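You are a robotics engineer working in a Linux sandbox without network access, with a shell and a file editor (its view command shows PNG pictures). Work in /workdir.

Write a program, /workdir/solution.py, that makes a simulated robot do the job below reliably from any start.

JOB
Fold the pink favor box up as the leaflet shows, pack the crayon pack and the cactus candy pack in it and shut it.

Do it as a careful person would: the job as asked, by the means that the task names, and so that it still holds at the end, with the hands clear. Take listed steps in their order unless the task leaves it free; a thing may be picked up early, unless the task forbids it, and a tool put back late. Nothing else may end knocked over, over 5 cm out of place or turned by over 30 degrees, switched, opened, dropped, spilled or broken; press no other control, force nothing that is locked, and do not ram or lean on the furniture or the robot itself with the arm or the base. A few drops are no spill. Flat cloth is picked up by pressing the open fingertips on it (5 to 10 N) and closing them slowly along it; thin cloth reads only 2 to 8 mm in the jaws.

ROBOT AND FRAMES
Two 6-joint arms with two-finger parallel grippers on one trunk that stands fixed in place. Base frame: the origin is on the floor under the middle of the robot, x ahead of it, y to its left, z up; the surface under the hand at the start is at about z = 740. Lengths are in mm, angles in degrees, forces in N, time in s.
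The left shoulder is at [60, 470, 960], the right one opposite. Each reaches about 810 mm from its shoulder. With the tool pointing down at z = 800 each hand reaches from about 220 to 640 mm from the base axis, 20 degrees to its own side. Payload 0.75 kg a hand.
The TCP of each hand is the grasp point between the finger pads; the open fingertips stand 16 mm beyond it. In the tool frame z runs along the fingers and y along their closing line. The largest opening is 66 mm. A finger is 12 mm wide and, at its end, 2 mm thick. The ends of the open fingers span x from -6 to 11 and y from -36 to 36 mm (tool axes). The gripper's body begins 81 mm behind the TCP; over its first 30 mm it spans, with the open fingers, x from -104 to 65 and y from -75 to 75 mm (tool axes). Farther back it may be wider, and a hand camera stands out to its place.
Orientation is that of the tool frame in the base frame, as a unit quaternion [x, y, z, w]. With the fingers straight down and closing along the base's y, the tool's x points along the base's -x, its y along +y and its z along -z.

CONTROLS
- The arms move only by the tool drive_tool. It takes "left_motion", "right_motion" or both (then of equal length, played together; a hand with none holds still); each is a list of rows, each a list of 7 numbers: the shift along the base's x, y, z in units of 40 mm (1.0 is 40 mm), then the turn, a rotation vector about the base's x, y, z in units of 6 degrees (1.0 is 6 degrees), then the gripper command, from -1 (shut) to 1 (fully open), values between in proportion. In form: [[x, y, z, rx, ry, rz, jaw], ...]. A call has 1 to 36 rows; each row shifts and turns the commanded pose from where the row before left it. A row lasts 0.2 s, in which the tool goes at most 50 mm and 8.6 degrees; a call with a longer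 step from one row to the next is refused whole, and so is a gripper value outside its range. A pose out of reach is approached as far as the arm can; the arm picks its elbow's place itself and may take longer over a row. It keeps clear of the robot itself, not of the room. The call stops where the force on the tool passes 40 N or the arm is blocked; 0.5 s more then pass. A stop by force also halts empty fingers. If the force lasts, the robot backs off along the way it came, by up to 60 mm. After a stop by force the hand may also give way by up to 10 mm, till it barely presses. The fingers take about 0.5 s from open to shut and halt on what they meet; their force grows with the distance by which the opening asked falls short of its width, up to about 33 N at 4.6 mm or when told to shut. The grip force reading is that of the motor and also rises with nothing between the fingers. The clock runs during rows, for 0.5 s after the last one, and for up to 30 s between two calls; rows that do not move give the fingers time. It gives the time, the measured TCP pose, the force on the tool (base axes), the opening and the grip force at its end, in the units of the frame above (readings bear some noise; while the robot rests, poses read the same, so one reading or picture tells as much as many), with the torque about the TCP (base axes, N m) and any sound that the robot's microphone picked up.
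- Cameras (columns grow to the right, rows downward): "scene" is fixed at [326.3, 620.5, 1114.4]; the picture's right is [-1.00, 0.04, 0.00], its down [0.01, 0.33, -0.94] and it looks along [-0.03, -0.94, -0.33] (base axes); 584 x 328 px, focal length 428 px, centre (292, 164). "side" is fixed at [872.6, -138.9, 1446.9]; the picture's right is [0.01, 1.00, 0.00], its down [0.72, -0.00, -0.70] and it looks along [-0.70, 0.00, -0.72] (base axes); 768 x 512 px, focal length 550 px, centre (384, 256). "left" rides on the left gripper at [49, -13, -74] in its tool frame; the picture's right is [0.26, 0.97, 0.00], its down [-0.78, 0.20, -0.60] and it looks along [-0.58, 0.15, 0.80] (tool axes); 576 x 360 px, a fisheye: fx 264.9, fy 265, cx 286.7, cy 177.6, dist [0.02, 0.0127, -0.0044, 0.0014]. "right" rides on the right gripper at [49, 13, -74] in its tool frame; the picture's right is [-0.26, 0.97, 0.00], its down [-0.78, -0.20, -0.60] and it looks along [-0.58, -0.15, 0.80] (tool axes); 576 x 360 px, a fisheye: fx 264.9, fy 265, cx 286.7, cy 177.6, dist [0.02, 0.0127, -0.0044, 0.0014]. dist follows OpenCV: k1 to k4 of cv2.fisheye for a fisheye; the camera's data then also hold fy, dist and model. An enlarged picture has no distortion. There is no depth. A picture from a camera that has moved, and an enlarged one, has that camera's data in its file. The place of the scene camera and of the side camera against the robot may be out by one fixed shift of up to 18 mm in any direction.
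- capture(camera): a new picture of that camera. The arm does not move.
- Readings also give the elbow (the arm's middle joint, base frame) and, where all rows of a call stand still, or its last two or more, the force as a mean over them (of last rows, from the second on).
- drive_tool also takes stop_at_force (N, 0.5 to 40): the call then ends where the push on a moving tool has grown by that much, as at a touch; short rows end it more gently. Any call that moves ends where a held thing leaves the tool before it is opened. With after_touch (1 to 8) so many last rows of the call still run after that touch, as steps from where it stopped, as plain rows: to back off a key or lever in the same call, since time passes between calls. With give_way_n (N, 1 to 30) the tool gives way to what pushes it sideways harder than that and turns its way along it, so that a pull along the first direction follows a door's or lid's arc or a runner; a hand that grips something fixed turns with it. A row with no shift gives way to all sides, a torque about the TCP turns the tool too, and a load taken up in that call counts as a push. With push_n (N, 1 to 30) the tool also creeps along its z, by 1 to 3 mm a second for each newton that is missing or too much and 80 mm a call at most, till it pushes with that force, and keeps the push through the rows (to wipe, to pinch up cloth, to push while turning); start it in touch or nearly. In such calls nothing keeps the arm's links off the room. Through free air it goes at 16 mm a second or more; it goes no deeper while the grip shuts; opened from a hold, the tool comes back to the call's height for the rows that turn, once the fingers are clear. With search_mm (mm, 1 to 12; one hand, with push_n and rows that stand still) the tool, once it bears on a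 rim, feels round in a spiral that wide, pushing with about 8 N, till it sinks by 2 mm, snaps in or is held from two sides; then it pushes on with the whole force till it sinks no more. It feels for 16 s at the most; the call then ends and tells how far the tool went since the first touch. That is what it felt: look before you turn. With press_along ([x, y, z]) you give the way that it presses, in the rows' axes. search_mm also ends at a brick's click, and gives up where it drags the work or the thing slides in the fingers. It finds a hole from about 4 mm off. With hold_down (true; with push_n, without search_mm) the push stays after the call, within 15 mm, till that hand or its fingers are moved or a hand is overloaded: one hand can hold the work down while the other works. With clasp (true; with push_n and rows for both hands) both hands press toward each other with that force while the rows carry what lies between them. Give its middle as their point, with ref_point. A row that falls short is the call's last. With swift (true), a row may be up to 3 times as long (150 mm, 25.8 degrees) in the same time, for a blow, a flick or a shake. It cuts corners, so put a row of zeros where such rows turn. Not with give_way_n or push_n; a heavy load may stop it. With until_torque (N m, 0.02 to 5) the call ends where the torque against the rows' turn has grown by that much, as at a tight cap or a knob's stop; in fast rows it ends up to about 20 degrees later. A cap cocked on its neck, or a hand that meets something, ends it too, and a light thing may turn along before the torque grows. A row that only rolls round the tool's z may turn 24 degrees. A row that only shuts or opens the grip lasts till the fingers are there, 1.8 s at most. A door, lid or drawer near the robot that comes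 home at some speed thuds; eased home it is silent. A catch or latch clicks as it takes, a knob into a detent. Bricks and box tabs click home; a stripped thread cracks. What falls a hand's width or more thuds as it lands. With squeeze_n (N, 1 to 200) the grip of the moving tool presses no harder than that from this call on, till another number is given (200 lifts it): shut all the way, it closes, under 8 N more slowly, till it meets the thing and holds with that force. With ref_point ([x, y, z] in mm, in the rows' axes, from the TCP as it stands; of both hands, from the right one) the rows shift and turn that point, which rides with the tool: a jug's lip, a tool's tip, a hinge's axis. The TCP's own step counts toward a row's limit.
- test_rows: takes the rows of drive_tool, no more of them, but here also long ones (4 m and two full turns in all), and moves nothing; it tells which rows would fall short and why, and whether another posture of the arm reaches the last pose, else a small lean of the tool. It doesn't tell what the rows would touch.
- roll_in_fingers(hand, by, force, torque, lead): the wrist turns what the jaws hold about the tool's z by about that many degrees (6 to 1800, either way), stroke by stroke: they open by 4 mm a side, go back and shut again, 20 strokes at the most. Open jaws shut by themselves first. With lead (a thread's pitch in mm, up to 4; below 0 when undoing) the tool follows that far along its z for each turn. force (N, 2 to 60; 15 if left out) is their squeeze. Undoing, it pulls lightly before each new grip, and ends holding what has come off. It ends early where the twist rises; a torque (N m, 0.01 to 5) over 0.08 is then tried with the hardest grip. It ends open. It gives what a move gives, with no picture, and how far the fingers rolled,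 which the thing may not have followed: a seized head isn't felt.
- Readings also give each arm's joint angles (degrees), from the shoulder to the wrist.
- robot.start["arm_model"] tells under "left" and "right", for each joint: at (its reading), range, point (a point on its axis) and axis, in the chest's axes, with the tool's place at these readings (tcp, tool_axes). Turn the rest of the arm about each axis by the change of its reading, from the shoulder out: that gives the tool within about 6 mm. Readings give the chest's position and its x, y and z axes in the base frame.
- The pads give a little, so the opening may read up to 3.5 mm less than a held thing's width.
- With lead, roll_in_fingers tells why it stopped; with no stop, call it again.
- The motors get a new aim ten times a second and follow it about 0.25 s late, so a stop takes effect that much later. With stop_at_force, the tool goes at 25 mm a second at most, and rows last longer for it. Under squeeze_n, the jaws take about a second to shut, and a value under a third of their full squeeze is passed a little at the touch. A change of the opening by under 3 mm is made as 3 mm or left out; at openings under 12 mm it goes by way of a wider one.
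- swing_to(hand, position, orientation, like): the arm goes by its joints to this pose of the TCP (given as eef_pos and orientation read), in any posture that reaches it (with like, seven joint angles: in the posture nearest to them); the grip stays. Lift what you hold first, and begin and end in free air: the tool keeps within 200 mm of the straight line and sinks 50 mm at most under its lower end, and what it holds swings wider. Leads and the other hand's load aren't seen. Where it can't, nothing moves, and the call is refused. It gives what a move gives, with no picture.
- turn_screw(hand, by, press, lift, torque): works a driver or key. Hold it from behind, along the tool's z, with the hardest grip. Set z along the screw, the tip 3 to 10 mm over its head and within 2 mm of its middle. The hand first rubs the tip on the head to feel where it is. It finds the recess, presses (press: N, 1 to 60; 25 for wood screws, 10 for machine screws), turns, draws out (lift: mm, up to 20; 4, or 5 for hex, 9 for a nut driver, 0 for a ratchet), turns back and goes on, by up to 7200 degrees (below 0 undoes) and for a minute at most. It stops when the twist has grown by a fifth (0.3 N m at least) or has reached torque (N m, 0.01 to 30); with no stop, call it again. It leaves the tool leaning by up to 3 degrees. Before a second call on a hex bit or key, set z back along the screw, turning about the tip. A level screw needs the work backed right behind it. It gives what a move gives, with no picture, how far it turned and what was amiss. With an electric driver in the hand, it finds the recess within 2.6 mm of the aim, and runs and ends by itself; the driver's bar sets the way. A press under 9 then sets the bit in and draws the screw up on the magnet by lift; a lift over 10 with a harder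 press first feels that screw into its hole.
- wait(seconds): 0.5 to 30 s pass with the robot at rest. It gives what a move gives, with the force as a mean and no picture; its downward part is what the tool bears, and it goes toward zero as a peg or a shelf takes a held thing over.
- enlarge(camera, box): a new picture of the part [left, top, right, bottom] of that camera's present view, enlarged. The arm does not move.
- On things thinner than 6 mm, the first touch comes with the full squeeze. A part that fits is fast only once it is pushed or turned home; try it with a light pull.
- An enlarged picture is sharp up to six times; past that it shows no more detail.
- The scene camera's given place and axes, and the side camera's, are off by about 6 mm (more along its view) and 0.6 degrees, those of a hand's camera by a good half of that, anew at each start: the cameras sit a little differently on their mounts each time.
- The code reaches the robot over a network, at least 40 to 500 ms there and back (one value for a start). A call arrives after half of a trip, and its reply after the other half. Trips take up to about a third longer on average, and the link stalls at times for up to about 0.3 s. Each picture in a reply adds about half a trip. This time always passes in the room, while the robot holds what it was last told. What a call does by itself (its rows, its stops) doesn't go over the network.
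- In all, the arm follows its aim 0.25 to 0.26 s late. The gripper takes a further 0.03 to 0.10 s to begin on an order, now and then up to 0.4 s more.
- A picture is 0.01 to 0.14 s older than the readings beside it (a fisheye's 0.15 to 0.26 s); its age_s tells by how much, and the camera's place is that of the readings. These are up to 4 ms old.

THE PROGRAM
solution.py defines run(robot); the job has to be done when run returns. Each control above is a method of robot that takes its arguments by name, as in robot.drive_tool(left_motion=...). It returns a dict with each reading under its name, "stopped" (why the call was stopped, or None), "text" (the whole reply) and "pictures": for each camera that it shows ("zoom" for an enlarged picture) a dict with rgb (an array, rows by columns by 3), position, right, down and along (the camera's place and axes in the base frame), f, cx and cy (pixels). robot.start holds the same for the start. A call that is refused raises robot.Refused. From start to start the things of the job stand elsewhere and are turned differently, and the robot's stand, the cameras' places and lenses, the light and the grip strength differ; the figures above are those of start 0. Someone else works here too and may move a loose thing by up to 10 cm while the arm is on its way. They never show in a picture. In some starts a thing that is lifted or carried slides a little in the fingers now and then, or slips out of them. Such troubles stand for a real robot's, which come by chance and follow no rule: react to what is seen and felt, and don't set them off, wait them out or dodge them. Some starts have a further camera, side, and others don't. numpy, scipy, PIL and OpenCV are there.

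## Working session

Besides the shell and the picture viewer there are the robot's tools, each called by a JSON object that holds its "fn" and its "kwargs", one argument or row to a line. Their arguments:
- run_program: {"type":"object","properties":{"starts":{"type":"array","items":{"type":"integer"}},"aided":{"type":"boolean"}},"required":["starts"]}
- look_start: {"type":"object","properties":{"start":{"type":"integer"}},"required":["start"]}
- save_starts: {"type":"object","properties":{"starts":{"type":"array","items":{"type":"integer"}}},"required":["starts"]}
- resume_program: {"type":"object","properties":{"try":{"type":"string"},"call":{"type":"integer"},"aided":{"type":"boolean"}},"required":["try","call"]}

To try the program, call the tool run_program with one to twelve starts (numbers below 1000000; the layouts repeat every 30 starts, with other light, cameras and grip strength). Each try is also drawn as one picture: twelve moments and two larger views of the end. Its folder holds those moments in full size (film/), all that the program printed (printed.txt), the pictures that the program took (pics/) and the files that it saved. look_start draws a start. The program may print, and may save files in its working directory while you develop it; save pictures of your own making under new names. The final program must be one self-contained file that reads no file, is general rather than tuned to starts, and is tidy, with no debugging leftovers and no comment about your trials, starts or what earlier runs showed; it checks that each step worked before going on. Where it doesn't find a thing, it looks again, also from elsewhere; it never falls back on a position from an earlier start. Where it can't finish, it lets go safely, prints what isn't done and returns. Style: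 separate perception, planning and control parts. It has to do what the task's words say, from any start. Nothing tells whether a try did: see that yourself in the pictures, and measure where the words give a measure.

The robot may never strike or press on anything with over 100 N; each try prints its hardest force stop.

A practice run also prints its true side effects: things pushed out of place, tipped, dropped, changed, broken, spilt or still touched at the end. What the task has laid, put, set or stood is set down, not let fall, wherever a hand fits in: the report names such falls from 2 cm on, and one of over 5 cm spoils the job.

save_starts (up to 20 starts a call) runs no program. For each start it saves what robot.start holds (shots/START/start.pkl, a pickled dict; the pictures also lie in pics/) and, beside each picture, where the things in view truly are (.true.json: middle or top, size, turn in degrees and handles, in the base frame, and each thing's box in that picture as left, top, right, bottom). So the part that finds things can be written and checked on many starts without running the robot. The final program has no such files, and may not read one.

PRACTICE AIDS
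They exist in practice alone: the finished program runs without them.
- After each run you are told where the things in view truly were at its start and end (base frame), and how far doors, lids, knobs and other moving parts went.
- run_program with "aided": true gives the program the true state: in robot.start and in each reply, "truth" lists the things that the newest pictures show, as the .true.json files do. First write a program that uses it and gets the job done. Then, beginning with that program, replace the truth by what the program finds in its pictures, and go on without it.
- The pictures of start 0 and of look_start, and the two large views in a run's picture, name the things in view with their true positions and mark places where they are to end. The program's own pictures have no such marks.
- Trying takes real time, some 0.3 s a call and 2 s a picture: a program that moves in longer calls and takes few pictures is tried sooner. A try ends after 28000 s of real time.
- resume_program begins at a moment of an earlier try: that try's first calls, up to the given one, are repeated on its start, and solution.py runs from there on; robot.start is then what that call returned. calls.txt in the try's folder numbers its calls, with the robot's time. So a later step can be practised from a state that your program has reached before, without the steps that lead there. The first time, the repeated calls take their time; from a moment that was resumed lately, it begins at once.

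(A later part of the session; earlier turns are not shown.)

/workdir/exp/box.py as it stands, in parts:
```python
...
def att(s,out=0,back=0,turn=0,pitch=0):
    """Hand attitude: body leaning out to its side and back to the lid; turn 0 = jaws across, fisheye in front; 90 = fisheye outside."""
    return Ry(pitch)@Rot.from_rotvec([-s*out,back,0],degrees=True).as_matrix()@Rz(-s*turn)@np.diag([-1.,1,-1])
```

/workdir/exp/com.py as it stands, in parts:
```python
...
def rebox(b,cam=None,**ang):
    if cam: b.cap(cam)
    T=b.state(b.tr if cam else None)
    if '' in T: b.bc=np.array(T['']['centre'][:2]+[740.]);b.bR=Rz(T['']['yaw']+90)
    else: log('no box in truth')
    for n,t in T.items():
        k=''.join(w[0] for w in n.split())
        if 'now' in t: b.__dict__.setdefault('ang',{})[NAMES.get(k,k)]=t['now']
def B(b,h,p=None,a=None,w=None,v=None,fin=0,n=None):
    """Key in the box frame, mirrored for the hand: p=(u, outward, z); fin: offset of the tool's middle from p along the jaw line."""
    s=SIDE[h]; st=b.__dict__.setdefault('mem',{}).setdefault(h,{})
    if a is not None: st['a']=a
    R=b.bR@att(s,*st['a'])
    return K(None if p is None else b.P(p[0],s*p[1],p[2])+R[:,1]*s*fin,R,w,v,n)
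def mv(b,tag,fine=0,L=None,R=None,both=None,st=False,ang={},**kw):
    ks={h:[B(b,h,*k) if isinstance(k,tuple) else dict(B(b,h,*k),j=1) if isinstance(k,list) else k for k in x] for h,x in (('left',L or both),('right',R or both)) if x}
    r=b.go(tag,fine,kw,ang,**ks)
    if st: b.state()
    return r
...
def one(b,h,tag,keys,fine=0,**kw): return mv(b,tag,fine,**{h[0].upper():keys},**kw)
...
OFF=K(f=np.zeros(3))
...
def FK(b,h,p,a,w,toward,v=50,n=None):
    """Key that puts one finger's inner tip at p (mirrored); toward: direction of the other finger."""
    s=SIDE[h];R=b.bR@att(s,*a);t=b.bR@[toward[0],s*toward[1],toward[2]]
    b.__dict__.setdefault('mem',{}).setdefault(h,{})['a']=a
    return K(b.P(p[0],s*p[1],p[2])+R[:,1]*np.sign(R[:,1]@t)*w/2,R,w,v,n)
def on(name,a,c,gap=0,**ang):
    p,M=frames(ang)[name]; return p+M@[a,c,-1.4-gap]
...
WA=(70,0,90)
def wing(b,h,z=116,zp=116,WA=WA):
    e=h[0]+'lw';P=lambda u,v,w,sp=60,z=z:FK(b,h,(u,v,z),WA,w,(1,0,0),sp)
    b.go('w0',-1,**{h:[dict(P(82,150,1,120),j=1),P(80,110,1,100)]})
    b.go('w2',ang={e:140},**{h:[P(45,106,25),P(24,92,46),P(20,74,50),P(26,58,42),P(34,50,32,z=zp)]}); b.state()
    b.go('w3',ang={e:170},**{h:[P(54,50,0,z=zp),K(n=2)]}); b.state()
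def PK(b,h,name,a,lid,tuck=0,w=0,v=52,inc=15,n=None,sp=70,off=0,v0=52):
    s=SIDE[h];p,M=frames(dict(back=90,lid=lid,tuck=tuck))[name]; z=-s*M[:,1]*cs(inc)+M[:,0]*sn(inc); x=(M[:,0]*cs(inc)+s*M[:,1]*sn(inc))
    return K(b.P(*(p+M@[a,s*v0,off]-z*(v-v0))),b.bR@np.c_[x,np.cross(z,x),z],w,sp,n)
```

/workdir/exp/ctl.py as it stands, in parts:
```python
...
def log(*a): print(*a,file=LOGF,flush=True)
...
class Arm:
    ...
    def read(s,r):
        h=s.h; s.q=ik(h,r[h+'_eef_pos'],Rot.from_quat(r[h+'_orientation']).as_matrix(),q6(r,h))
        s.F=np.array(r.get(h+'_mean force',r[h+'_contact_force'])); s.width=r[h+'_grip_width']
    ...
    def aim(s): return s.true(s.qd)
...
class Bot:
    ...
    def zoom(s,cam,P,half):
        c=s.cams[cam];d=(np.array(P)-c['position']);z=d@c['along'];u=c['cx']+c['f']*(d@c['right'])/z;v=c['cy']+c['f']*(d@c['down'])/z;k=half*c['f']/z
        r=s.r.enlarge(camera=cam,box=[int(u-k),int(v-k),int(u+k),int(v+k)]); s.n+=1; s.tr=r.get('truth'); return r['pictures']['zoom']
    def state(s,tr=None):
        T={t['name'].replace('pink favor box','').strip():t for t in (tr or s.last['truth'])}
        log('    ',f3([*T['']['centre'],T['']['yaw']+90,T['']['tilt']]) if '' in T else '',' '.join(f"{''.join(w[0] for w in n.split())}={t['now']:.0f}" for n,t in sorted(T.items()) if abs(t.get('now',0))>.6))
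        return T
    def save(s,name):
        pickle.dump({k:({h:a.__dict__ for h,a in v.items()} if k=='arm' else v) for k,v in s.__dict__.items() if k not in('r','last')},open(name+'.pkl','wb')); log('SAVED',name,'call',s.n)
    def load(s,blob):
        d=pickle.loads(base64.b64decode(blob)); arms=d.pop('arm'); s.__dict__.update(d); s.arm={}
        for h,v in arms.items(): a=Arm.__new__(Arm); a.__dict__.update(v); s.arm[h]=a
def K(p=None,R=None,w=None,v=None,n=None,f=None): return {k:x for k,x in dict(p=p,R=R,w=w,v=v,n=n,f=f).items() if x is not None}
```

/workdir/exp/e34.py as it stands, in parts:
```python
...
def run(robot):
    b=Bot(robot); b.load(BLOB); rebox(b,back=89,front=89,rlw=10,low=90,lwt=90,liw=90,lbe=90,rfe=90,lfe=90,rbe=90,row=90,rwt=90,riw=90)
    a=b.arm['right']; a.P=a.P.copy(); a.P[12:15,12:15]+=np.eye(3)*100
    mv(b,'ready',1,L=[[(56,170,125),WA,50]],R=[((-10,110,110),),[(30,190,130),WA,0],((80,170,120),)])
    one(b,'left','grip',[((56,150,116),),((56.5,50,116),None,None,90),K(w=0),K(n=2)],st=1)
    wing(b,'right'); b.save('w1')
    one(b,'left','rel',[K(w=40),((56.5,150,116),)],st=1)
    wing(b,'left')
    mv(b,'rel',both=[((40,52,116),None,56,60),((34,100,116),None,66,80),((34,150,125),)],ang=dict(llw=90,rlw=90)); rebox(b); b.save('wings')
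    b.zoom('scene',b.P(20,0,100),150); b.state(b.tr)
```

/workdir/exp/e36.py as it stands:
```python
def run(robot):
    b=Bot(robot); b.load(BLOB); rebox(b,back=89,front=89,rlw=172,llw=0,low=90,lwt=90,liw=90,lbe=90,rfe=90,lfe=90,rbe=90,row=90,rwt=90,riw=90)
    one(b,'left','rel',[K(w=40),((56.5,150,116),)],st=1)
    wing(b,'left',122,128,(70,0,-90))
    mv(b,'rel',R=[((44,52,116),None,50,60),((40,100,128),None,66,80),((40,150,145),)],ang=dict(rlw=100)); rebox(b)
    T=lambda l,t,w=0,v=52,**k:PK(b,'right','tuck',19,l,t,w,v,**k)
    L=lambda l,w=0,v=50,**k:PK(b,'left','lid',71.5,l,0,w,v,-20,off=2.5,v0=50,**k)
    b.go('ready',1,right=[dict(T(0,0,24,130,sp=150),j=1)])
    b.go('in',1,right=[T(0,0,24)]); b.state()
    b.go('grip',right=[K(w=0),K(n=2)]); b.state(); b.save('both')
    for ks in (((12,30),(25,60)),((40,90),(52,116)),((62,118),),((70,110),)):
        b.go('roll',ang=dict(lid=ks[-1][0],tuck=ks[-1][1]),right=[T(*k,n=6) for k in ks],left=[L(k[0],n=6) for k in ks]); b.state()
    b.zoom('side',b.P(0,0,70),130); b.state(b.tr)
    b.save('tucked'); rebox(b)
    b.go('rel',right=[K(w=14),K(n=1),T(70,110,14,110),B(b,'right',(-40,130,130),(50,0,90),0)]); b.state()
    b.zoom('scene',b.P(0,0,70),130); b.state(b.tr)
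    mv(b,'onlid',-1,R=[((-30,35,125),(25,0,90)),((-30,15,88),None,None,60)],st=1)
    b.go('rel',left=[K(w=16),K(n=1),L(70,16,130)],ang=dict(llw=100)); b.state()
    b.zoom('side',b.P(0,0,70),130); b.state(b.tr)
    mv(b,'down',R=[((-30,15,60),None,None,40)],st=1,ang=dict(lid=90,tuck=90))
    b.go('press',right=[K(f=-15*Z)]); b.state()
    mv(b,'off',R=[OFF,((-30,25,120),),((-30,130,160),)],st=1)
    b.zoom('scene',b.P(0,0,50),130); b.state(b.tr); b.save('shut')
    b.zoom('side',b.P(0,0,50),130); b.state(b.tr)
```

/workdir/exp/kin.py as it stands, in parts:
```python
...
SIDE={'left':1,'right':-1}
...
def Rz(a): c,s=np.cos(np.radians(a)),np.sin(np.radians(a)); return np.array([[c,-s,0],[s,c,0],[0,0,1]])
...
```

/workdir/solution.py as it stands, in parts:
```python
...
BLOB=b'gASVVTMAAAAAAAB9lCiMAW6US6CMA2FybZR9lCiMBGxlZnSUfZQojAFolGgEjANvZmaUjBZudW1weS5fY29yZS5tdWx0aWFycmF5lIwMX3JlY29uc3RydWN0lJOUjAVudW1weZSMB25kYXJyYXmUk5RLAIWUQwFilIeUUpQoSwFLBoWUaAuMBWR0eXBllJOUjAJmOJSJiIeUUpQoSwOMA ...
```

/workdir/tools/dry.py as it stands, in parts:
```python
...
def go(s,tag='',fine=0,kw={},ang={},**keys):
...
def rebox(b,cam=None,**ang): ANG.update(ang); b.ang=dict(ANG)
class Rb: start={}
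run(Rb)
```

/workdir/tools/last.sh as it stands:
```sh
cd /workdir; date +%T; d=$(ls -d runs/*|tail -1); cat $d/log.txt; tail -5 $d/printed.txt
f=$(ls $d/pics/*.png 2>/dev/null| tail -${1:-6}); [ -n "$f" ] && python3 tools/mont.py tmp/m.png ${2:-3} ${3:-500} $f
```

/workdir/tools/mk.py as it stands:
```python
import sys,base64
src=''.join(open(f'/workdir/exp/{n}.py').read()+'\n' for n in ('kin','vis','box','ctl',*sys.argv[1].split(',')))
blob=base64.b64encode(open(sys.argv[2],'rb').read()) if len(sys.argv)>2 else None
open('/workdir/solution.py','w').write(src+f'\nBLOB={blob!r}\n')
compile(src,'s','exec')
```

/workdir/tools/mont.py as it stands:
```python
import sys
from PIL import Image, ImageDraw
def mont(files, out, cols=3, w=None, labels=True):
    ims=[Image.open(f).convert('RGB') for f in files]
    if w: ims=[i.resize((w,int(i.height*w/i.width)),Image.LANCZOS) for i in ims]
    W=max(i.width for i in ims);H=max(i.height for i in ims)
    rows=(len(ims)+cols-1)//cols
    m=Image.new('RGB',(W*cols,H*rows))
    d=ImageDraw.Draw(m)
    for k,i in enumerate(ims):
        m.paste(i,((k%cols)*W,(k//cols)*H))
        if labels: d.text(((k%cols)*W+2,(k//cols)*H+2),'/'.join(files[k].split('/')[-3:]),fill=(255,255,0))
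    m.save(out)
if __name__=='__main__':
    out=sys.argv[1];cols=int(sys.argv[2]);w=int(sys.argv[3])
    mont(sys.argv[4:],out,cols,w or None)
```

View /workdir/tmp/m.png

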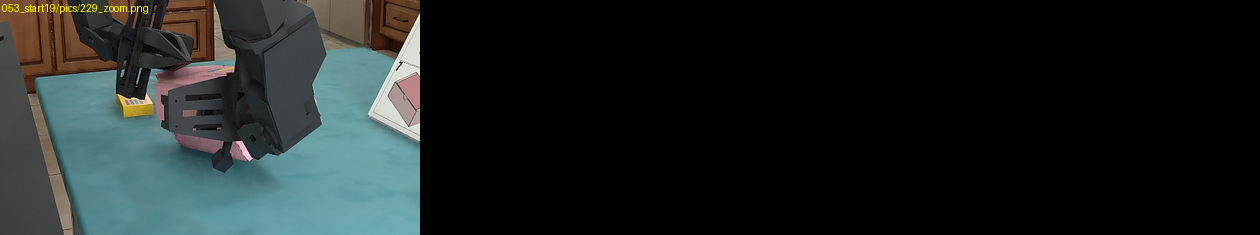

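```bash
cd /workdir
python3 - <<'E'
s=open('exp/com.py').read()
s=s.replace("P(80,110,1,100)","P(80,112,1,100)").replace("[P(45,106,25),P(24,92,46),P(20,74,50),P(26,58,42),P(34,50,32,z=zp)]","[P(40,110,25),P(14,98,50),P(10,80,56),P(22,60,46),P(34,50,32,z=zp)]")
s+='''
def pack(b,h,name,width):
    s=SIDE[h];t=[x for x in b.tr if x['name']==name][0];c=np.array(t['centre']);yaw=(t['yaw']+90+s*20)%180-90-s*20;log(name,c,yaw)
    A=att(s,0,0,180,-12);R=Rz(yaw)@A;c[2]=747
    b.go('pk',1,**{h:[dict(K(c+90*Z,R,66),j=1),K(c+25*Z)]})
    b.go('pk',kw=dict(squeeze_n=8),**{h:[K(c),K(w=0),K(n=4)]});log('w',b.arm[h].width)
    P=lambda z,**k:K(b.P(3,s*29,z),b.bR@A,**k)
    b.go('carry',1,**{h:[K(c+90*Z),K(b.P(-5,s*170,90),b.bR@A),P(85),P(72)]})
    b.go('set',**{h:[P(10,v=80)]})
    b.go('open',kw=dict(squeeze_n=200),**{h:[K(w=width+8),K(n=2),P(90),K(b.P(-5,s*170,110))]}); b.state()
    log([(x['name'],x['centre'],x['yaw'],x['tilt']) for x in b.last['truth'] if 'pack' in x['name']])
'''
open('exp/com.py','w').write(s)
s=open('exp/e36.py').read()
s=s.replace("rlw=172,llw=0","rlw=10,llw=0").replace("    one(b,'left','rel',[K(w=40)","""    a=b.arm['right']; a.P=a.P.copy(); a.P[12:15,12:15]+=np.eye(3)*100
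    mv(b,'ready',1,R=[((-10,110,110),),((-10,190,110),)])
    b.tr=[dict(name='c',centre=[344,274,749.],yaw=87),dict(name='g',centre=[588,-273,750.],yaw=172)]
    pack(b,'left','c',46); pack(b,'right','g',50); rebox(b); b.save('packed')
    mv(b,'ready',1,L=[[(56,170,125),(70,0,-90),50]],R=[[(30,190,130),WA,0],((80,170,120),)])
    one(b,'left','grip',[((56,150,116),),((56.5,40,116),None,None,90),K(w=0),K(n=2)],st=1)
    wing(b,'right'); b.save('w1')
    one(b,'left','rel',[K(w=40)""").replace("    mv(b,'rel',R=[((44","    if b.arm['left'].width<4 and hasattr(robot,'capture'): return\n    mv(b,'rel',R=[((44")
open('exp/e37.py','w').write(s)
E
sed -i "s/^class Rb: start={}/class Rb: start={'truth':[]}/" tools/dry.py
python3 tools/mk.py com,e37 runs/050_start19/sides.pkl; python3 tools/dry.py -v | cut -c1-150 | head -22
```

```text
ready r:47,17,106,-6,49,-40 r.rail/tuck=6
pk l:27,17,128,22,31,93 
pk l:27,21,128,25,27,90 
carry l:56,39,75,-10,58,-124 l.jump=-350 l.J6=4
set l:56,45,77,-11,50,-122 
open l:45,17,106,-9,47,-134 
pk r:23,45,73,-6,48,-147 
pk r:23,48,73,-6,46,-147 
carry r:58,44,67,-10,60,-118 
set r:58,50,69,-11,53,-116 
open r:49,19,104,-10,47,-124 r.fing/riw=0 r.fing/rwt=0
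ready l:12,33,109,87,66,37 r:15,34,109,92,60,-142 
grip l:29,39,97,97,56,42 l.rail/llw=1 l.fing/lid=-1
w0 r:23,37,103,97,55,-139 l.rail/llw=1 l.fing/lid=-1
w2 r:32,37,102,104,49,-139 l.rail/llw=1 l.fing/lid=-1
w3 r:32,38,101,103,49,-139 l.rail/llw=1 r.fing/rlw=-1 l.fing/lid=-1 r.fing/lid=-1
rel l:15,35,107,89,65,36 l.rail/llw=1 r.fing/rlw=-1 r.fing/lid=-1
w0 l:19,38,99,90,62,43 r.fing/rlw=-1 r.fing/lid=-1
w2 l:28,36,100,96,56,42 r.fing/rlw=-1 r.fing/lid=-1
w3 l:28,37,99,96,56,43 r.fing/rlw=-1 l.fing/llw=-1 l.fing/lid=-1 r.fing/lid=-1
rel r:20,26,117,96,57,-142 l.fing/lid=-1 l.fing/llw=-1 r.fing/lid=-1 r.fing/rlw=1
ready r:21,46,108,119,90,22 l.fing/lid=-1 l.fing/llw=-1
```

```bash
cd /workdir; sed -i "s/yaw=(t\['yaw'\]+90+s\*20)%180-90-s\*20/yaw=s*((s*t['yaw']+5)%180-5)/" exp/com.py; sed -i "s/(56.5,40,116)/(56.5,48,116)/" exp/e37.py; python3 tools/mk.py com,e37 runs/050_start19/sides.pkl; python3 tools/dry.py | cut -c1-150 | head -5
```

```text
ready r:47,17,106,-6,49,-40 r.rail/tuck=6
open r:49,19,104,-10,47,-124 r.fing/riw=0 r.fing/rwt=0
grip l:28,39,98,96,56,42 l.fing/lid=-1 l.fing/llw=0 l.rail/llw=8
w0 r:23,37,103,97,55,-139 l.fing/lid=-1 l.fing/llw=0 l.rail/llw=8
w2 r:32,37,102,104,49,-139 l.fing/lid=-1 l.fing/llw=0 l.rail/llw=8
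```

{"fn": "resume_program", "kwargs": {
  "try": "050_start19",
  "call": 154,
  "aided": true
}}

```text
start 19: the program ran to its end; ended at 485 s after 48 calls; force stops 0; side effects: none; picture: runs/054_start19/film.png
truly, at the start (base frame, mm): pink favor box middle [346.0, -62.0, 741.0], turned -110.0 degrees; crayon pack middle [344.0, 274.0, 749.0], turned 87.0 degrees; pink favor box inside top [349.0, -63.0, 743.0], turned -110.0 degrees; cactus candy pack middle [588.0, -273.0, 750.0], turned 172.0 degrees; pink favor box left inner wall middle [408.0, 104.0, 741.0], turned to 0.0 degrees (shut 90.0, open 0.0); pink favor box left wall top middle [397.0, 76.0, 741.0], turned to 0.0 degrees (shut 90.0, open 0.0); pink favor box left outer wall middle [386.0, 47.0, 741.0], turned to -0.0 degrees (shut 90.0, open 0.0); pink favor box left front ear middle [307.0, 70.0, 741.0], turned to -0.0 degrees (shut 90.0, open 0.0); pink favor box left back ear middle [462.0, 12.0, 741.0], turned to 0.0 degrees (shut 90.0, open 0.0); pink favor box right outer wall middle [305.0, -170.0, 741.0], turned to -0.0 degrees (shut 90.0, open 0.0); pink favor box right wall top middle [294.0, -199.0, 741.0], turned to 0.0 degrees (shut 90.0, open 0.0); pink favor box right back ear middle [385.0, -194.0, 741.0], turned to 0.0 degrees (shut 90.0, open 0.0); pink favor box right inner wall middle [284.0, -228.0, 741.0], turned to 0.0 degrees (shut 90.0, open 0.0); pink favor box right front ear middle [230.0, -136.0, 741.0], turned to -0.0 degrees (shut 90.0, open 0.0); pink favor box back wall middle [425.0, -91.0, 741.0], turned to -0.0 degrees (shut 90.0, open 0.0); pink favor box front wall middle [267.0, -32.0, 741.0], turned to 0.0 degrees (shut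 90.0, open 0.0)
truly, at the end (base frame, mm): pink favor box middle [397.0, 4.0, 741.0], turned -80.0 degrees; crayon pack middle [394.0, 31.0, 752.0], turned 12.0 degrees; cactus candy pack middle [411.0, -30.0, 753.0], turned -170.0 degrees; pink favor box left wall top middle [383.0, 88.0, 797.0], turned to 88.8 degrees (shut 90.0, open 0.0); pink favor box left lid wing middle [384.0, 75.0, 817.0], turned to 103.3 degrees (shut 90.0, open 0.0); pink favor box left outer wall middle [382.0, 91.0, 769.0], turned to 89.5 degrees (shut 90.0, open 0.0); pink favor box left inner wall middle [383.0, 84.0, 770.0], turned to 90.4 degrees (shut 90.0, open 0.0); pink favor box right lid wing middle [410.0, -72.0, 816.0], turned to 89.5 degrees (shut 90.0, open 0.0); pink favor box right wall top middle [412.0, -80.0, 797.0], turned to 86.7 degrees (shut 90.0, open 0.0); pink favor box lid middle [410.0, 6.0, 831.0], turned to 49.6 degrees (shut 90.0, open 0.0); pink favor box tuck flap middle [344.0, -5.0, 867.0], turned to 34.7 degrees (shut 90.0, open 0.0); pink favor box right outer wall middle [413.0, -83.0, 769.0], turned to 89.5 degrees (shut 90.0, open 0.0); pink favor box right inner wall middle [411.0, -76.0, 770.0], turned to 92.6 degrees (shut 90.0, open 0.0); pink favor box front wall middle [342.0, -6.0, 769.0], turned to 89.8 degrees (shut 90.0, open 0.0); pink favor box back wall middle [452.0, 14.0, 769.0], turned to 91.4 degrees (shut 90.0, open 0.0); pink favor box right back ear middle [443.0, -75.0, 767.0], turned to 89.5 degrees (shut 90.0, open 0.0)
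truly, parts that move: pink favor box left inner wall turns from 90 (shut) to 0 (open) degrees: 0 at the start, 0 to 90.4 on the way, 90.4 at the end; pink favor box left wall top turns from 90 (shut) to 0 (open) degrees: 0 at the start, 0 to 88.8 on the way, 88.8 at the end; pink favor box left outer wall turns from 90 (shut) to 0 (open) degrees: -0 at the start, -0 to 89.5 on the way, 89.5 at the end; pink favor box left front ear turns from 90 (shut) to 0 (open) degrees: -0 at the start, -0 to -0 on the way, -0 at the end; pink favor box left back ear turns from 90 (shut) to 0 (open) degrees: 0 at the start, 0 to 0 on the way, 0 at the end; pink favor box right outer wall turns from 90 (shut) to 0 (open) degrees: -0 at the start, -0 to 89.5 on the way, 89.5 at the end; pink favor box right wall top turns from 90 (shut) to 0 (open) degrees: 0 at the start, 0 to 87 on the way, 86.7 at the end; pink favor box right back ear turns from 90 (shut) to 0 (open) degrees: 0 at the start, 0 to 89.5 on the way, 89.5 at the end
```

```bash
sh /workdir/tools/last.sh 6 3 420 | sed -E 's/ (bw|fw|[lr][bf]e|[lr]ow)=(89|90)//g'
```

```text
18:48:57
     385,11,741,-2,0 liw=90 llw=-1 lwt=89 l=-1 riw=93 rlw=8 rwt=86
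#156 ready (2.4) r -10,-183,114 e 0,7,4 F -6,-8,-1 w 0.0
c [344. 274. 749.] 87
#158 pk (3.6) l -50,261,32 e 0,-1,0 F 1,-2,4 w 64.4
#159 pk l -51,262,8 e -0,0,1 F -3,0,5 w 45.5
w 45.5
#161 carry (5.0) l 3,27,71 e 0,-2,-1 F -8,12,0 w 45.5
#162 set l 2,28,10 e -1,-1,0 F 2,-3,2 w 45.5
#163 open l -4,167,114 e 1,-3,4 F 7,-8,-2 w 54.2
     385,11,741,-2,0 liw=90 llw=-1 lwt=89 l=-1 riw=93 rlw=8 rwt=86
[('crayon pack', [388.0, 40.0, 752.0], -2.0, 0), ('cactus candy pack', [588.0, -273.0, 750.0], 172.0, 0)]
g [ 588. -273.  750.] -8
#165 pk (8.5) r 208,-277,20 e -5,-0,-12 F 15,7,-5 w 65.8
#166 pk r 207,-278,-1 e -6,-1,-8 F 5,3,5 w 49.0
w 49.0
#168 carry (9.7) r -6,-25,61 e -9,4,-11 F 9,14,-3 w 49.0
#169 set r -6,-27,6 e -9,2,-4 F 1,1,3 w 49.0
#170 open r -11,-167,109 e -6,3,-1 F 7,10,-2 w 58.0
     384,8,741,-2,0 liw=90 llw=-1 lwt=89 l=-1 riw=93 rlw=8 rwt=86
[('crayon pack', [387.0, 41.0, 752.0], -3.0, 0), ('cactus candy pack', [382.0, -20.0, 753.0], 179.0, 0)]
     384,8,741,-2,0 liw=90 llw=-1 lwt=89 l=-1 riw=93 rlw=8 rwt=86
SAVED packed call 170
#173 ready (7.6) l 52,170,124 e -4,-0,-1 F 9,-2,-6 w 51.3
#173 ready (7.6) r 79,-170,118 e -1,-0,-2 F -3,-0,-5 w 0.0
#174 grip l 57,48,116 e 0,-0,0 F -9,5,5 w 1.7
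     386,7,742,-2,0 liw=90 llw=-1 lwt=89 l=-1 riw=93 rlw=8 rwt=86
#175 w0 r 79,-112,117 e -1,0,1 F -8,-5,4 w 0.0
#176 w2 r 46,-50,118 e -4,-0,2 F -9,-8,4 w 33.6
     387,7,742,-2,0 liw=90 llw=-1 lwt=89 l=-1 riw=93 rlw=134 rwt=86
#177 w3 r 53,-51,118 e -1,-1,2 F -8,-6,4 w 5.2
     384,7,742,-4,0 liw=90 llw=-1 lwt=89 l=-1 riw=93 rlw=172 rwt=86
SAVED w1 call 177
#178 rel l 56,148,117 e -1,-2,1 F 9,-3,-7 w 40.3
     385,8,742,-4,0 liw=90 llw=-1 lwt=89 riw=93 rlw=172 rwt=86
#179 w0 l 81,112,123 e 0,-0,1 F -9,4,3 w 0.0
#180 w2 l 49,51,127 e -1,1,-1 F -10,7,3 w 33.3
     388,9,742,-5,0 liw=90 llw=138 lwt=89 riw=93 rlw=172 rwt=86
#181 w3 l 55,50,127 e 1,0,-1 F -10,5,4 w 6.4
     386,8,742,-3,0 liw=90 llw=172 lwt=89 riw=93 rlw=172 rwt=86
#182 rel r 37,-147,150 e -3,3,5 F 8,4,-6 w 65.5
     387,6,742,-1,0 liw=90 llw=172 lwt=89 l=-1 riw=93 rlw=103 rwt=86
#184 ready (5.5) r 56,-129,164 e -1,-1,-1 F -8,-2,5 w 24.4
#186 in (8.0) r 61,-50,177 e 5,2,-8 F -8,-5,4 w 24.4
     387,6,741,-1,0 liw=90 llw=172 lwt=89 l=-1 riw=93 rlw=103 rwt=86
#187 grip r 62,-49,177 e 5,3,-8 F -7,-5,4 w 2.0
     389,4,742,1,0 liw=90 llw=172 lwt=89 l=-2 riw=93 rlw=103 rwt=86 tf=1
SAVED both call 187
#188 roll r -1,-53,155 e 7,-1,-2 F 13,5,-2 w 2.0
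#188 roll l 24,48,123 e -0,-2,2 F 5,-2,-5 w 9.3
     424,5,750,5,9 bw=91 liw=90 llw=172 lwt=89 l=32 riw=93 rlw=93 rwt=86 tf=39
#189 roll r -29,-53,107 e 5,-2,2 F 8,-0,-1 w 6.7
#189 roll l -0,49,104 e 1,-1,6 F -0,3,6 w 9.9
     428,4,761,6,15 bw=91 liw=90 llw=172 lwt=89 l=55 riw=93 rlw=88 rwt=86 tf=78
#190 roll r -34,-54,92 e 6,-2,3 F 6,-2,3 w 7.0
#190 roll l -7,49,94 e 1,-1,6 F 2,1,5 w 10.7
     426,2,766,6,18 bw=91 liw=90 llw=171 lwt=89 l=64 riw=93 rlw=88 rwt=87 tf=79
#191 roll r -40,-54,83 e 6,-2,8 F 4,-3,7 w 7.0
#191 roll l -11,49,88 e 1,-1,9 F -2,3,11 w 8.7
     418,1,764,5,15 bw=91 liw=90 llw=172 lwt=89 l=69 riw=93 rlw=89 rwt=87 tf=78
     418,1,764,5,15 liw=90 llw=172 lwt=89 l=69 riw=93 rlw=89 rwt=87 tf=78
SAVED tucked call 192
     418,1,764,5,15 bw=91 liw=90 llw=172 lwt=89 l=69 riw=93 rlw=89 rwt=87 tf=78
#193 rel r -42,-127,131 e -2,3,1 F -0,-1,-5 w 0.0
     399,6,741,11,0 bw=91 liw=90 llw=172 lwt=89 l=68 riw=93 rlw=90 rwt=87 tf=44
     399,6,741,11,0 bw=91 liw=90 llw=172 lwt=89 l=68 riw=93 rlw=90 rwt=87 tf=44
#195 onlid r -32,-12,86 e -2,3,-2 F -10,-9,0 w 0.0
     399,6,741,11,0 bw=91 liw=90 llw=172 lwt=89 l=68 riw=93 rlw=90 rwt=87 tf=44
#196 rel l -37,124,91 e 0,-1,3 F 4,-5,-9 w 16.2
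     399,7,741,10,0 bw=91 liw=90 llw=103 lwt=89 l=67 riw=93 rlw=90 rwt=87 tf=44
     399,7,741,10,0 bw=91 liw=90 llw=103 lwt=89 l=67 riw=93 rlw=90 rwt=87 tf=44
#198 down r -32,-13,63 e -2,2,3 F 3,-0,7 w 0.0
     399,7,741,10,0 bw=91 liw=90 llw=103 lwt=89 l=86 riw=93 rlw=90 rwt=87 tf=42
#199 press r -32,-13,61 e -2,2,1 F 8,9,16 w 0.0
     399,6,741,10,0 bw=91 liw=90 llw=103 lwt=89 l=87 riw=93 rlw=90 rwt=87 tf=31
#200 off r -32,-126,162 e -2,4,2 F 11,7,-3 w 0.0
     397,4,741,10,0 bw=91 liw=90 llw=103 lwt=89 l=50 riw=93 rlw=90 rwt=87 tf=35
     397,4,741,10,0 bw=91 liw=90 llw=103 lwt=89 l=50 riw=93 rlw=90 rwt=87 tf=35
SAVED shut call 201
     397,4,741,10,0 bw=91 liw=90 llw=103 lwt=89 l=50 riw=93 rlw=90 rwt=87 tf=35
```

```bash
cd /workdir
cat > exp/e38.py <<'E'
def run(robot):
    b=Bot(robot); b.load(BLOB); rebox(b,back=89,front=89,rlw=172,llw=0,low=90,lwt=90,liw=90,lbe=90,rfe=90,lfe=90,rbe=90,row=90,rwt=90,riw=90)
    one(b,'left','rel',[K(w=40),((56.5,150,116),)],st=1)
    wing(b,'left',122,128,(70,0,-90))
    if b.arm['left'].width<4 and hasattr(robot,'capture'): return
    mv(b,'rel',R=[((44,52,116),None,50,60),((40,100,128),None,66,80),((40,150,145),)],ang=dict(rlw=100)); rebox(b)
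    L=lambda l,w=0,v=50,**k:PK(b,'left','lid',71.5,l,0,w,v,-20,off=2.5,v0=50,**k)
    T=lambda l,t,a=32,g=0,pitch=-15,n=None,v=100:FK(b,'right',on('tuck',a,-15,g,back=90,lid=l,tuck=t),(0,0,-90,pitch),66,(1,0,0),v,n)
    b.go('tilt',1,ang=dict(lid=48),left=[L(l) for l in (12,24,36,48)],right=[B(b,'right',(0,160,190)),dict(T(48,0,32,40,-5,v=150),j=1)]); rebox(b); b.save('tilt')
    for ks in (((48,0),(48,25),(48,50)),((48,75),(48,100)),((48,125),)):
        b.go('sweep',ang=dict(tuck=ks[-1][1]),right=[T(*k,v=60) for k in ks]); b.state()
    b.zoom('scene',b.P(0,0,70),130); b.state(b.tr); b.save('swept')
    for l,t,a in ((60,122,30),(66,118,28),(72,112,26)):
        b.go('lower',ang=dict(lid=l,tuck=t),right=[T(l,t,a,n=3)],left=[L(l,n=3)]); b.state()
    b.zoom('scene',b.P(0,0,70),130); b.state(b.tr)
    b.save('tucked'); rebox(b)
    mv(b,'onlid',-1,R=[T(72,90,20,5),((-30,0,125),),((-30,0,115),(0,0,-90),0),((-30,0,86),None,None,60)],st=1)
    b.go('rel',left=[K(w=16),K(n=1),L(72,16,130)],ang=dict(llw=100)); b.state()
    mv(b,'down',R=[((-30,0,60),None,None,40)],st=1,ang=dict(lid=90,tuck=90))
    b.go('press',right=[K(f=-15*Z)]); b.state()
    mv(b,'off',R=[OFF,((-30,25,120),),((-30,130,160),)],st=1)
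    b.zoom('scene',b.P(0,0,50),130); b.state(b.tr); b.save('shut')
    b.zoom('side',b.P(0,0,50),130); b.state(b.tr)
E
sed -i "s#cat \$d/log.txt;#sed -E 's/ (bw|fw|[lr][bf]e|[lr]ow)=(89|90)//g' \$d/log.txt;#" tools/last.sh
python3 tools/mk.py com,e38 runs/054_start19/w1.pkl; python3 tools/dry.py -v | sed -E 's/ l.fing\/(lid|llw)=-?[0-9]//g' | cut -c1-150 | tail -14
```

```text
w3 l:28,37,99,96,56,43 r.fing/lid=-1 r.fing/rlw=-1
rel r:19,26,117,96,58,-143 r.fing/lid=-1 r.fing/rlw=1
tilt l:36,35,121,135,57,-36 r:57,58,17,-3,97,146 r.reach=-6
sweep r:64,44,55,-12,72,156 r.reach=-0
sweep r:62,47,54,-12,70,155
sweep r:61,49,52,-12,70,154 l.fing/tuck=-0
lower r:62,49,55,-13,67,156 l:38,39,123,142,64,-54 l.fing/tuck=-0
lower r:62,49,57,-13,65,156 l:39,41,123,145,67,-62 l.fing/tuck=0
lower r:63,49,58,-13,64,157 l:39,43,123,147,71,-69 l.rail/table=6
onlid r:58,49,54,2,74,148 l.rail/table=6
rel l:29,40,137,138,79,-75 l.rail/table=6 l.fing/low=-0 l.fing/lwt=-0 l.fing/liw=0
down r:58,51,56,2,71,148 
press r:58,51,56,2,71,148 
off r:50,21,89,2,67,140 
```

```bash
cd /workdir; sed -i "s/(0,0,-90,pitch)/(12,0,-90,pitch)/; s/(72,112,26)/(70,114,26)/; s/T(72,/T(70,/; s/L(72,/L(70,/" exp/e38.py
python3 tools/mk.py com,e38 runs/054_start19/w1.pkl; python3 tools/dry.py | sed -E 's/ l.fing\/(lid|llw)=-?[0-9]//g' | cut -c1-150 | grep -E "reach|J6|jump|table|plate"
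```

```text
(no output)
```

{"fn": "resume_program", "kwargs": {
  "try": "054_start19",
  "call": 177,
  "aided": true
}}

```text
start 19: the program ran to its end; ended at 476 s after 22 calls; force stops 0; side effects: none; picture: runs/055_start19/film.png
truly, at the start (base frame, mm): pink favor box middle [346.0, -62.0, 741.0], turned -110.0 degrees; crayon pack middle [344.0, 274.0, 749.0], turned 87.0 degrees; pink favor box inside top [349.0, -63.0, 743.0], turned -110.0 degrees; cactus candy pack middle [588.0, -273.0, 750.0], turned 172.0 degrees; pink favor box left inner wall middle [408.0, 104.0, 741.0], turned to 0.0 degrees (shut 90.0, open 0.0); pink favor box left wall top middle [397.0, 76.0, 741.0], turned to 0.0 degrees (shut 90.0, open 0.0); pink favor box left outer wall middle [386.0, 47.0, 741.0], turned to -0.0 degrees (shut 90.0, open 0.0); pink favor box left front ear middle [307.0, 70.0, 741.0], turned to -0.0 degrees (shut 90.0, open 0.0); pink favor box left back ear middle [462.0, 12.0, 741.0], turned to 0.0 degrees (shut 90.0, open 0.0); pink favor box right outer wall middle [305.0, -170.0, 741.0], turned to -0.0 degrees (shut 90.0, open 0.0); pink favor box right wall top middle [294.0, -199.0, 741.0], turned to 0.0 degrees (shut 90.0, open 0.0); pink favor box right back ear middle [385.0, -194.0, 741.0], turned to 0.0 degrees (shut 90.0, open 0.0); pink favor box right inner wall middle [284.0, -228.0, 741.0], turned to 0.0 degrees (shut 90.0, open 0.0); pink favor box right front ear middle [230.0, -136.0, 741.0], turned to -0.0 degrees (shut 90.0, open 0.0); pink favor box back wall middle [425.0, -91.0, 741.0], turned to -0.0 degrees (shut 90.0, open 0.0); pink favor box front wall middle [267.0, -32.0, 741.0],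 turned to 0.0 degrees (shut 90.0, open 0.0)
truly, at the end (base frame, mm): pink favor box middle [404.0, 12.0, 741.0], turned -85.0 degrees; crayon pack middle [402.0, 44.0, 752.0], turned 4.0 degrees; cactus candy pack middle [404.0, -19.0, 753.0], turned -175.0 degrees; pink favor box left wall top middle [396.0, 97.0, 797.0], turned to 88.8 degrees (shut 90.0, open 0.0); pink favor box left lid wing middle [396.0, 84.0, 815.0], turned to 103.3 degrees (shut 90.0, open 0.0); pink favor box left outer wall middle [396.0, 100.0, 769.0], turned to 89.5 degrees (shut 90.0, open 0.0); pink favor box left inner wall middle [396.0, 93.0, 770.0], turned to 90.5 degrees (shut 90.0, open 0.0); pink favor box right lid wing middle [409.0, -61.0, 815.0], turned to 102.7 degrees (shut 90.0, open 0.0); pink favor box right wall top middle [411.0, -73.0, 797.0], turned to 86.4 degrees (shut 90.0, open 0.0); pink favor box tuck flap middle [352.0, 7.0, 875.0], turned to 7.9 degrees (shut 90.0, open 0.0); pink favor box right outer wall middle [412.0, -76.0, 769.0], turned to 89.5 degrees (shut 90.0, open 0.0); pink favor box right inner wall middle [411.0, -69.0, 770.0], turned to 92.9 degrees (shut 90.0, open 0.0); pink favor box lid middle [416.0, 13.0, 830.0], turned to 51.0 degrees (shut 90.0, open 0.0); pink favor box front wall middle [347.0, 7.0, 769.0], turned to 89.4 degrees (shut 90.0, open 0.0); pink favor box right back ear middle [442.0, -70.0, 767.0], turned to 89.5 degrees (shut 90.0, open 0.0); pink favor box back wall middle [459.0, 17.0, 769.0], turned to 91.3 degrees (shut 90.0, open 0.0)
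truly, parts that move: pink favor box left inner wall turns from 90 (shut) to 0 (open) degrees: 0 at the start, 0 to 90.5 on the way, 90.5 at the end; pink favor box left wall top turns from 90 (shut) to 0 (open) degrees: 0 at the start, 0 to 88.8 on the way, 88.8 at the end; pink favor box left outer wall turns from 90 (shut) to 0 (open) degrees: -0 at the start, -0 to 89.6 on the way, 89.5 at the end; pink favor box left front ear turns from 90 (shut) to 0 (open) degrees: -0 at the start, -0 to -0 on the way, -0 at the end; pink favor box left back ear turns from 90 (shut) to 0 (open) degrees: 0 at the start, 0 to 0 on the way, 0 at the end; pink favor box right outer wall turns from 90 (shut) to 0 (open) degrees: -0 at the start, -0 to 89.5 on the way, 89.5 at the end; pink favor box right wall top turns from 90 (shut) to 0 (open) degrees: 0 at the start, 0 to 86.4 on the way, 86.4 at the end; pink favor box right back ear turns from 90 (shut) to 0 (open) degrees: 0 at the start, 0 to 89.5 on the way, 89.5 at the end
```

```bash
sh /workdir/tools/last.sh 4 4 380
```

```text
18:55:09
     384,7,742,-4,0 liw=90 llw=-1 lwt=89 l=-1 riw=93 rlw=172 rwt=86
#178 rel l 56,148,117 e -1,-2,1 F 9,-4,-7 w 40.3
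     385,8,742,-4,0 liw=90 llw=-1 lwt=89 riw=93 rlw=172 rwt=86
#179 w0 l 81,112,123 e 0,0,1 F -10,3,3 w 0.0
#180 w2 l 50,51,127 e 0,1,-1 F -10,6,4 w 33.1
     388,9,742,-5,0 liw=90 llw=144 lwt=89 riw=93 rlw=172 rwt=86
#181 w3 l 54,50,127 e -0,-0,-1 F -11,5,3 w 5.8
     387,9,742,-4,0 liw=90 llw=172 lwt=89 riw=93 rlw=172 rwt=86
#182 rel r 37,-148,150 e -3,2,5 F 7,5,-6 w 65.5
     387,7,742,-2,0 liw=90 llw=172 lwt=89 l=-1 riw=93 rlw=103 rwt=86
#184 tilt (4.0) l 0,49,103 e -1,-1,1 F 1,-2,7 w 5.5
#184 tilt (4.0) r 9,12,180 e -3,-3,-5 F 13,20,3 w 65.5
     393,9,741,1,0 bw=91 liw=90 llw=172 lwt=89 l=47 riw=93 rlw=103 rwt=86
SAVED tilt call 184
#185 sweep r -26,16,141 e -1,1,6 F 4,6,10 w 65.2
     395,10,741,0,0 bw=91 liw=90 llw=172 lwt=89 l=52 riw=93 rlw=103 rwt=86 tf=14
#186 sweep r -20,21,126 e -9,6,15 F -11,-11,10 w 65.8
     399,13,741,0,0 bw=91 liw=90 llw=172 lwt=89 l=56 riw=93 rlw=103 rwt=86 tf=24
#187 sweep r -11,23,123 e -13,8,17 F -13,-12,11 w 65.8
     402,15,741,0,0 bw=91 liw=90 llw=172 lwt=89 l=57 riw=93 rlw=103 rwt=86 tf=27
     402,15,741,0,0 bw=91 liw=90 llw=172 lwt=89 l=57 riw=93 rlw=103 rwt=86 tf=26
SAVED swept call 188
#189 lower r -15,23,105 e -9,8,15 F 0,7,14 w 65.8
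#189 lower l -6,54,81 e 1,4,-9 F 5,-4,-1 w 7.2
     406,17,741,3,0 bw=91 liw=90 llw=172 lwt=89 l=67 riw=93 rlw=103 rwt=86 tf=24
#190 lower r -19,22,96 e -8,7,14 F 1,7,12 w 65.5
#190 lower l -8,54,75 e 2,4,-8 F 7,-4,0 w 6.7
     406,18,741,4,0 bw=91 liw=90 llw=172 lwt=89 l=72 riw=93 rlw=103 rwt=86 tf=22
#191 lower r -19,23,92 e -5,8,15 F 4,10,16 w 65.5
#191 lower l -9,54,73 e 3,4,-5 F 0,4,5 w 6.1
     406,18,741,4,0 bw=91 liw=90 llw=172 lwt=89 l=73 riw=93 rlw=103 rwt=86 tf=30
     406,18,741,4,0 bw=91 liw=90 llw=172 lwt=89 l=73 riw=93 rlw=103 rwt=86 tf=30
SAVED tucked call 192
     406,18,741,4,0 bw=91 liw=90 llw=172 lwt=89 l=73 riw=93 rlw=103 rwt=86 tf=30
#193 onlid r -35,-1,86 e -5,-1,0 F 1,2,4 w 0.0
     403,15,741,5,0 bw=91 liw=90 llw=172 lwt=89 l=70 riw=93 rlw=103 rwt=86 tf=12
#194 rel l -37,123,90 e 0,-2,2 F 4,-5,-9 w 15.9
     403,15,741,5,0 bw=91 liw=90 llw=103 lwt=89 l=70 riw=93 rlw=103 rwt=86 tf=12
#195 down r -34,-4,57 e -4,-4,-3 F 8,12,6 w 0.0
     406,15,741,5,0 bw=91 liw=90 llw=103 lwt=89 l=88 riw=93 rlw=103 rwt=86 tf=10
#196 press r -34,-4,57 e -4,-4,-3 F -1,0,14 w 0.0
     406,15,741,5,0 bw=91 liw=90 llw=103 lwt=89 l=88 riw=93 rlw=103 rwt=86 tf=6
#197 off r -34,-132,158 e -4,-2,-2 F 11,12,0 w 0.0
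     404,12,741,5,0 bw=91 liw=90 llw=103 lwt=89 l=51 riw=93 rlw=103 rwt=86 tf=8
     404,12,741,5,0 bw=91 liw=90 llw=103 lwt=89 l=51 riw=93 rlw=103 rwt=86 tf=8
SAVED shut call 198
     404,12,741,5,0 bw=91 liw=90 llw=103 lwt=89 l=51 riw=93 rlw=103 rwt=86 tf=8
```

View /workdir/tmp/m.png

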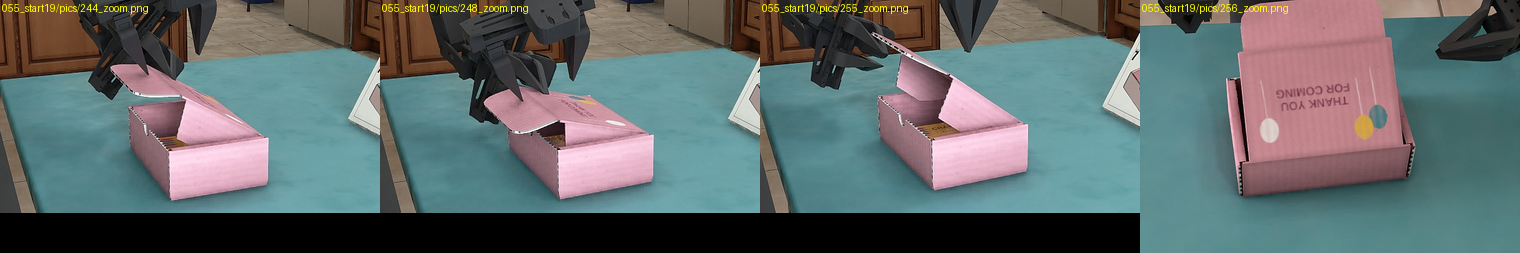

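```bash
cd /workdir
cat > exp/e39.py <<'E'
def run(robot):
    b=Bot(robot); b.load(BLOB); rebox(b,back=89,front=89,rlw=103,llw=172,lid=48,low=90,lwt=90,liw=90,lbe=90,rfe=90,lfe=90,rbe=90,row=90,rwt=90,riw=90)
    L=lambda l,w=0,v=50,**k:PK(b,'left','lid',71.5,l,0,w,v,-20,off=2.5,v0=50,**k)
    T=lambda u,z,n=None,v=60,pitch=-15:FK(b,'right',(u,-15,z),(12,0,-90,pitch),66,(1,0,0),v,n)
    d=b.arm['left'].aim()[0]-L(48)['p']
    L1=lambda *a,**k:(lambda x:dict(x,p=x['p']+d))(L(*a,**k))
    b.go('over',-1,right=[T(-48,180,v=100,pitch=-8),T(-53,158,pitch=-10)]); b.state()
    for ks in (((-62,125),),((-60,95),),((-50,75),),((-20,80),)):
        b.go('sweep',right=[T(*k) for k in ks],ang=dict(tuck=60)); b.state()
    b.zoom('scene',b.P(0,0,70),130); b.state(b.tr); b.save('swept')
    for l,u,z in ((58,-30,70),(68,-40,60)):
        b.go('lower',ang=dict(lid=l,tuck=115),right=[T(u,z,n=3)],left=[L1(l,n=3)]); b.state()
    b.zoom('scene',b.P(0,0,70),130); b.state(b.tr)
    b.save('tucked')
    mv(b,'onlid',-1,R=[T(-66,72),T(-70,110),((-30,0,125),),((-30,0,115),(0,0,-90),0),((-30,0,86),None,None,60)],st=1)
    b.go('rel',left=[K(w=16),K(n=1),L1(68,16,130)],ang=dict(llw=100)); rebox(b)
    mv(b,'down',R=[((-30,0,60),None,None,40)],st=1,ang=dict(lid=90,tuck=90))
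    b.go('press',right=[K(f=-15*Z)]); b.state()
    mv(b,'off',R=[OFF,((-30,25,120),),((-30,130,160),)],st=1)
    b.zoom('scene',b.P(0,0,50),130); b.state(b.tr); b.save('shut')
    b.zoom('side',b.P(0,0,50),130); b.state(b.tr)
E
python3 tools/mk.py com,e39 runs/055_start19/tilt.pkl; python3 tools/dry.py | sed -E 's/ l.fing\/(lid|llw)=-?[0-9]//g' | cut -c1-150 | grep -E "reach|J6|jump|table|plate"
```

```text
(no output)
```

{"fn": "resume_program", "kwargs": {
  "try": "055_start19",
  "call": 184,
  "aided": true
}}

```text
start 19: the program ran to its end; ended at 479 s after 16 calls; force stops 0; side effects: none; picture: runs/056_start19/film.png
truly, at the start (base frame, mm): pink favor box middle [346.0, -62.0, 741.0], turned -110.0 degrees; crayon pack middle [344.0, 274.0, 749.0], turned 87.0 degrees; pink favor box inside top [349.0, -63.0, 743.0], turned -110.0 degrees; cactus candy pack middle [588.0, -273.0, 750.0], turned 172.0 degrees; pink favor box left inner wall middle [408.0, 104.0, 741.0], turned to 0.0 degrees (shut 90.0, open 0.0); pink favor box left wall top middle [397.0, 76.0, 741.0], turned to 0.0 degrees (shut 90.0, open 0.0); pink favor box left outer wall middle [386.0, 47.0, 741.0], turned to -0.0 degrees (shut 90.0, open 0.0); pink favor box left front ear middle [307.0, 70.0, 741.0], turned to -0.0 degrees (shut 90.0, open 0.0); pink favor box left back ear middle [462.0, 12.0, 741.0], turned to 0.0 degrees (shut 90.0, open 0.0); pink favor box right outer wall middle [305.0, -170.0, 741.0], turned to -0.0 degrees (shut 90.0, open 0.0); pink favor box right wall top middle [294.0, -199.0, 741.0], turned to 0.0 degrees (shut 90.0, open 0.0); pink favor box right back ear middle [385.0, -194.0, 741.0], turned to 0.0 degrees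 (shut 90.0, open 0.0); pink favor box right inner wall middle [284.0, -228.0, 741.0], turned to 0.0 degrees (shut 90.0, open 0.0); pink favor box right front ear middle [230.0, -136.0, 741.0], turned to -0.0 degrees (shut 90.0, open 0.0); pink favor box back wall middle [425.0, -91.0, 741.0], turned to -0.0 degrees (shut 90.0, open 0.0); pink favor box front wall middle [267.0, -32.0, 741.0], turned to 0.0 degrees (shut 90.0, open 0.0)
truly, at the end (base frame, mm): pink favor box middle [402.0, 12.0, 741.0], turned -85.0 degrees; pink favor box inside top [406.0, 12.0, 743.0], turned -85.0 degrees; cactus candy pack middle [402.0, -16.0, 753.0], turned -175.0 degrees; pink favor box left wall top middle [394.0, 97.0, 797.0], turned to 88.8 degrees (shut 90.0, open 0.0); pink favor box left outer wall middle [394.0, 100.0, 769.0], turned to 89.5 degrees (shut 90.0, open 0.0); pink favor box left inner wall middle [395.0, 93.0, 770.0], turned to 90.4 degrees (shut 90.0, open 0.0); pink favor box left lid wing middle [395.0, 84.0, 775.0], turned to 103.3 degrees (shut 90.0, open 0.0); pink favor box right wall top middle [410.0, -73.0, 797.0], turned to 86.4 degrees (shut 90.0, open 0.0); pink favor box right outer wall middle [410.0, -76.0, 769.0], turned to 89.5 degrees (shut 90.0, open 0.0); pink favor box lid middle [402.0, 12.0, 794.0], turned to 91.2 degrees (shut 90.0, open 0.0); pink favor box right lid wing middle [409.0, -60.0, 775.0], turned to 102.8 degrees (shut 90.0, open 0.0); pink favor box right inner wall middle [409.0, -69.0, 770.0], turned to 92.9 degrees (shut 90.0, open 0.0); pink favor box front wall middle [345.0, 7.0, 769.0], turned to 89.2 degrees (shut 90.0, open 0.0); pink favor box tuck flap middle [348.0, 7.0, 768.0], turned to 88.3 degrees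 (shut 90.0, open 0.0); pink favor box right back ear middle [441.0, -70.0, 767.0], turned to 89.5 degrees (shut 90.0, open 0.0); pink favor box back wall middle [458.0, 17.0, 769.0], turned to 91.2 degrees (shut 90.0, open 0.0)
truly, parts that move: pink favor box left inner wall turns from 90 (shut) to 0 (open) degrees: 0 at the start, 0 to 90.4 on the way, 90.4 at the end; pink favor box left wall top turns from 90 (shut) to 0 (open) degrees: 0 at the start, 0 to 88.8 on the way, 88.8 at the end; pink favor box left outer wall turns from 90 (shut) to 0 (open) degrees: -0 at the start, -0 to 89.5 on the way, 89.5 at the end; pink favor box left front ear turns from 90 (shut) to 0 (open) degrees: -0 at the start, -0 to 89.5 on the way, 89.5 at the end; pink favor box left back ear turns from 90 (shut) to 0 (open) degrees: 0 at the start, 0 to 89.5 on the way, 89.5 at the end; pink favor box right outer wall turns from 90 (shut) to 0 (open) degrees: -0 at the start, -0 to 89.5 on the way, 89.5 at the end; pink favor box right wall top turns from 90 (shut) to 0 (open) degrees: 0 at the start, 0 to 86.4 on the way, 86.4 at the end; pink favor box right back ear turns from 90 (shut) to 0 (open) degrees: 0 at the start, 0 to 89.5 on the way, 89.5 at the end
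```

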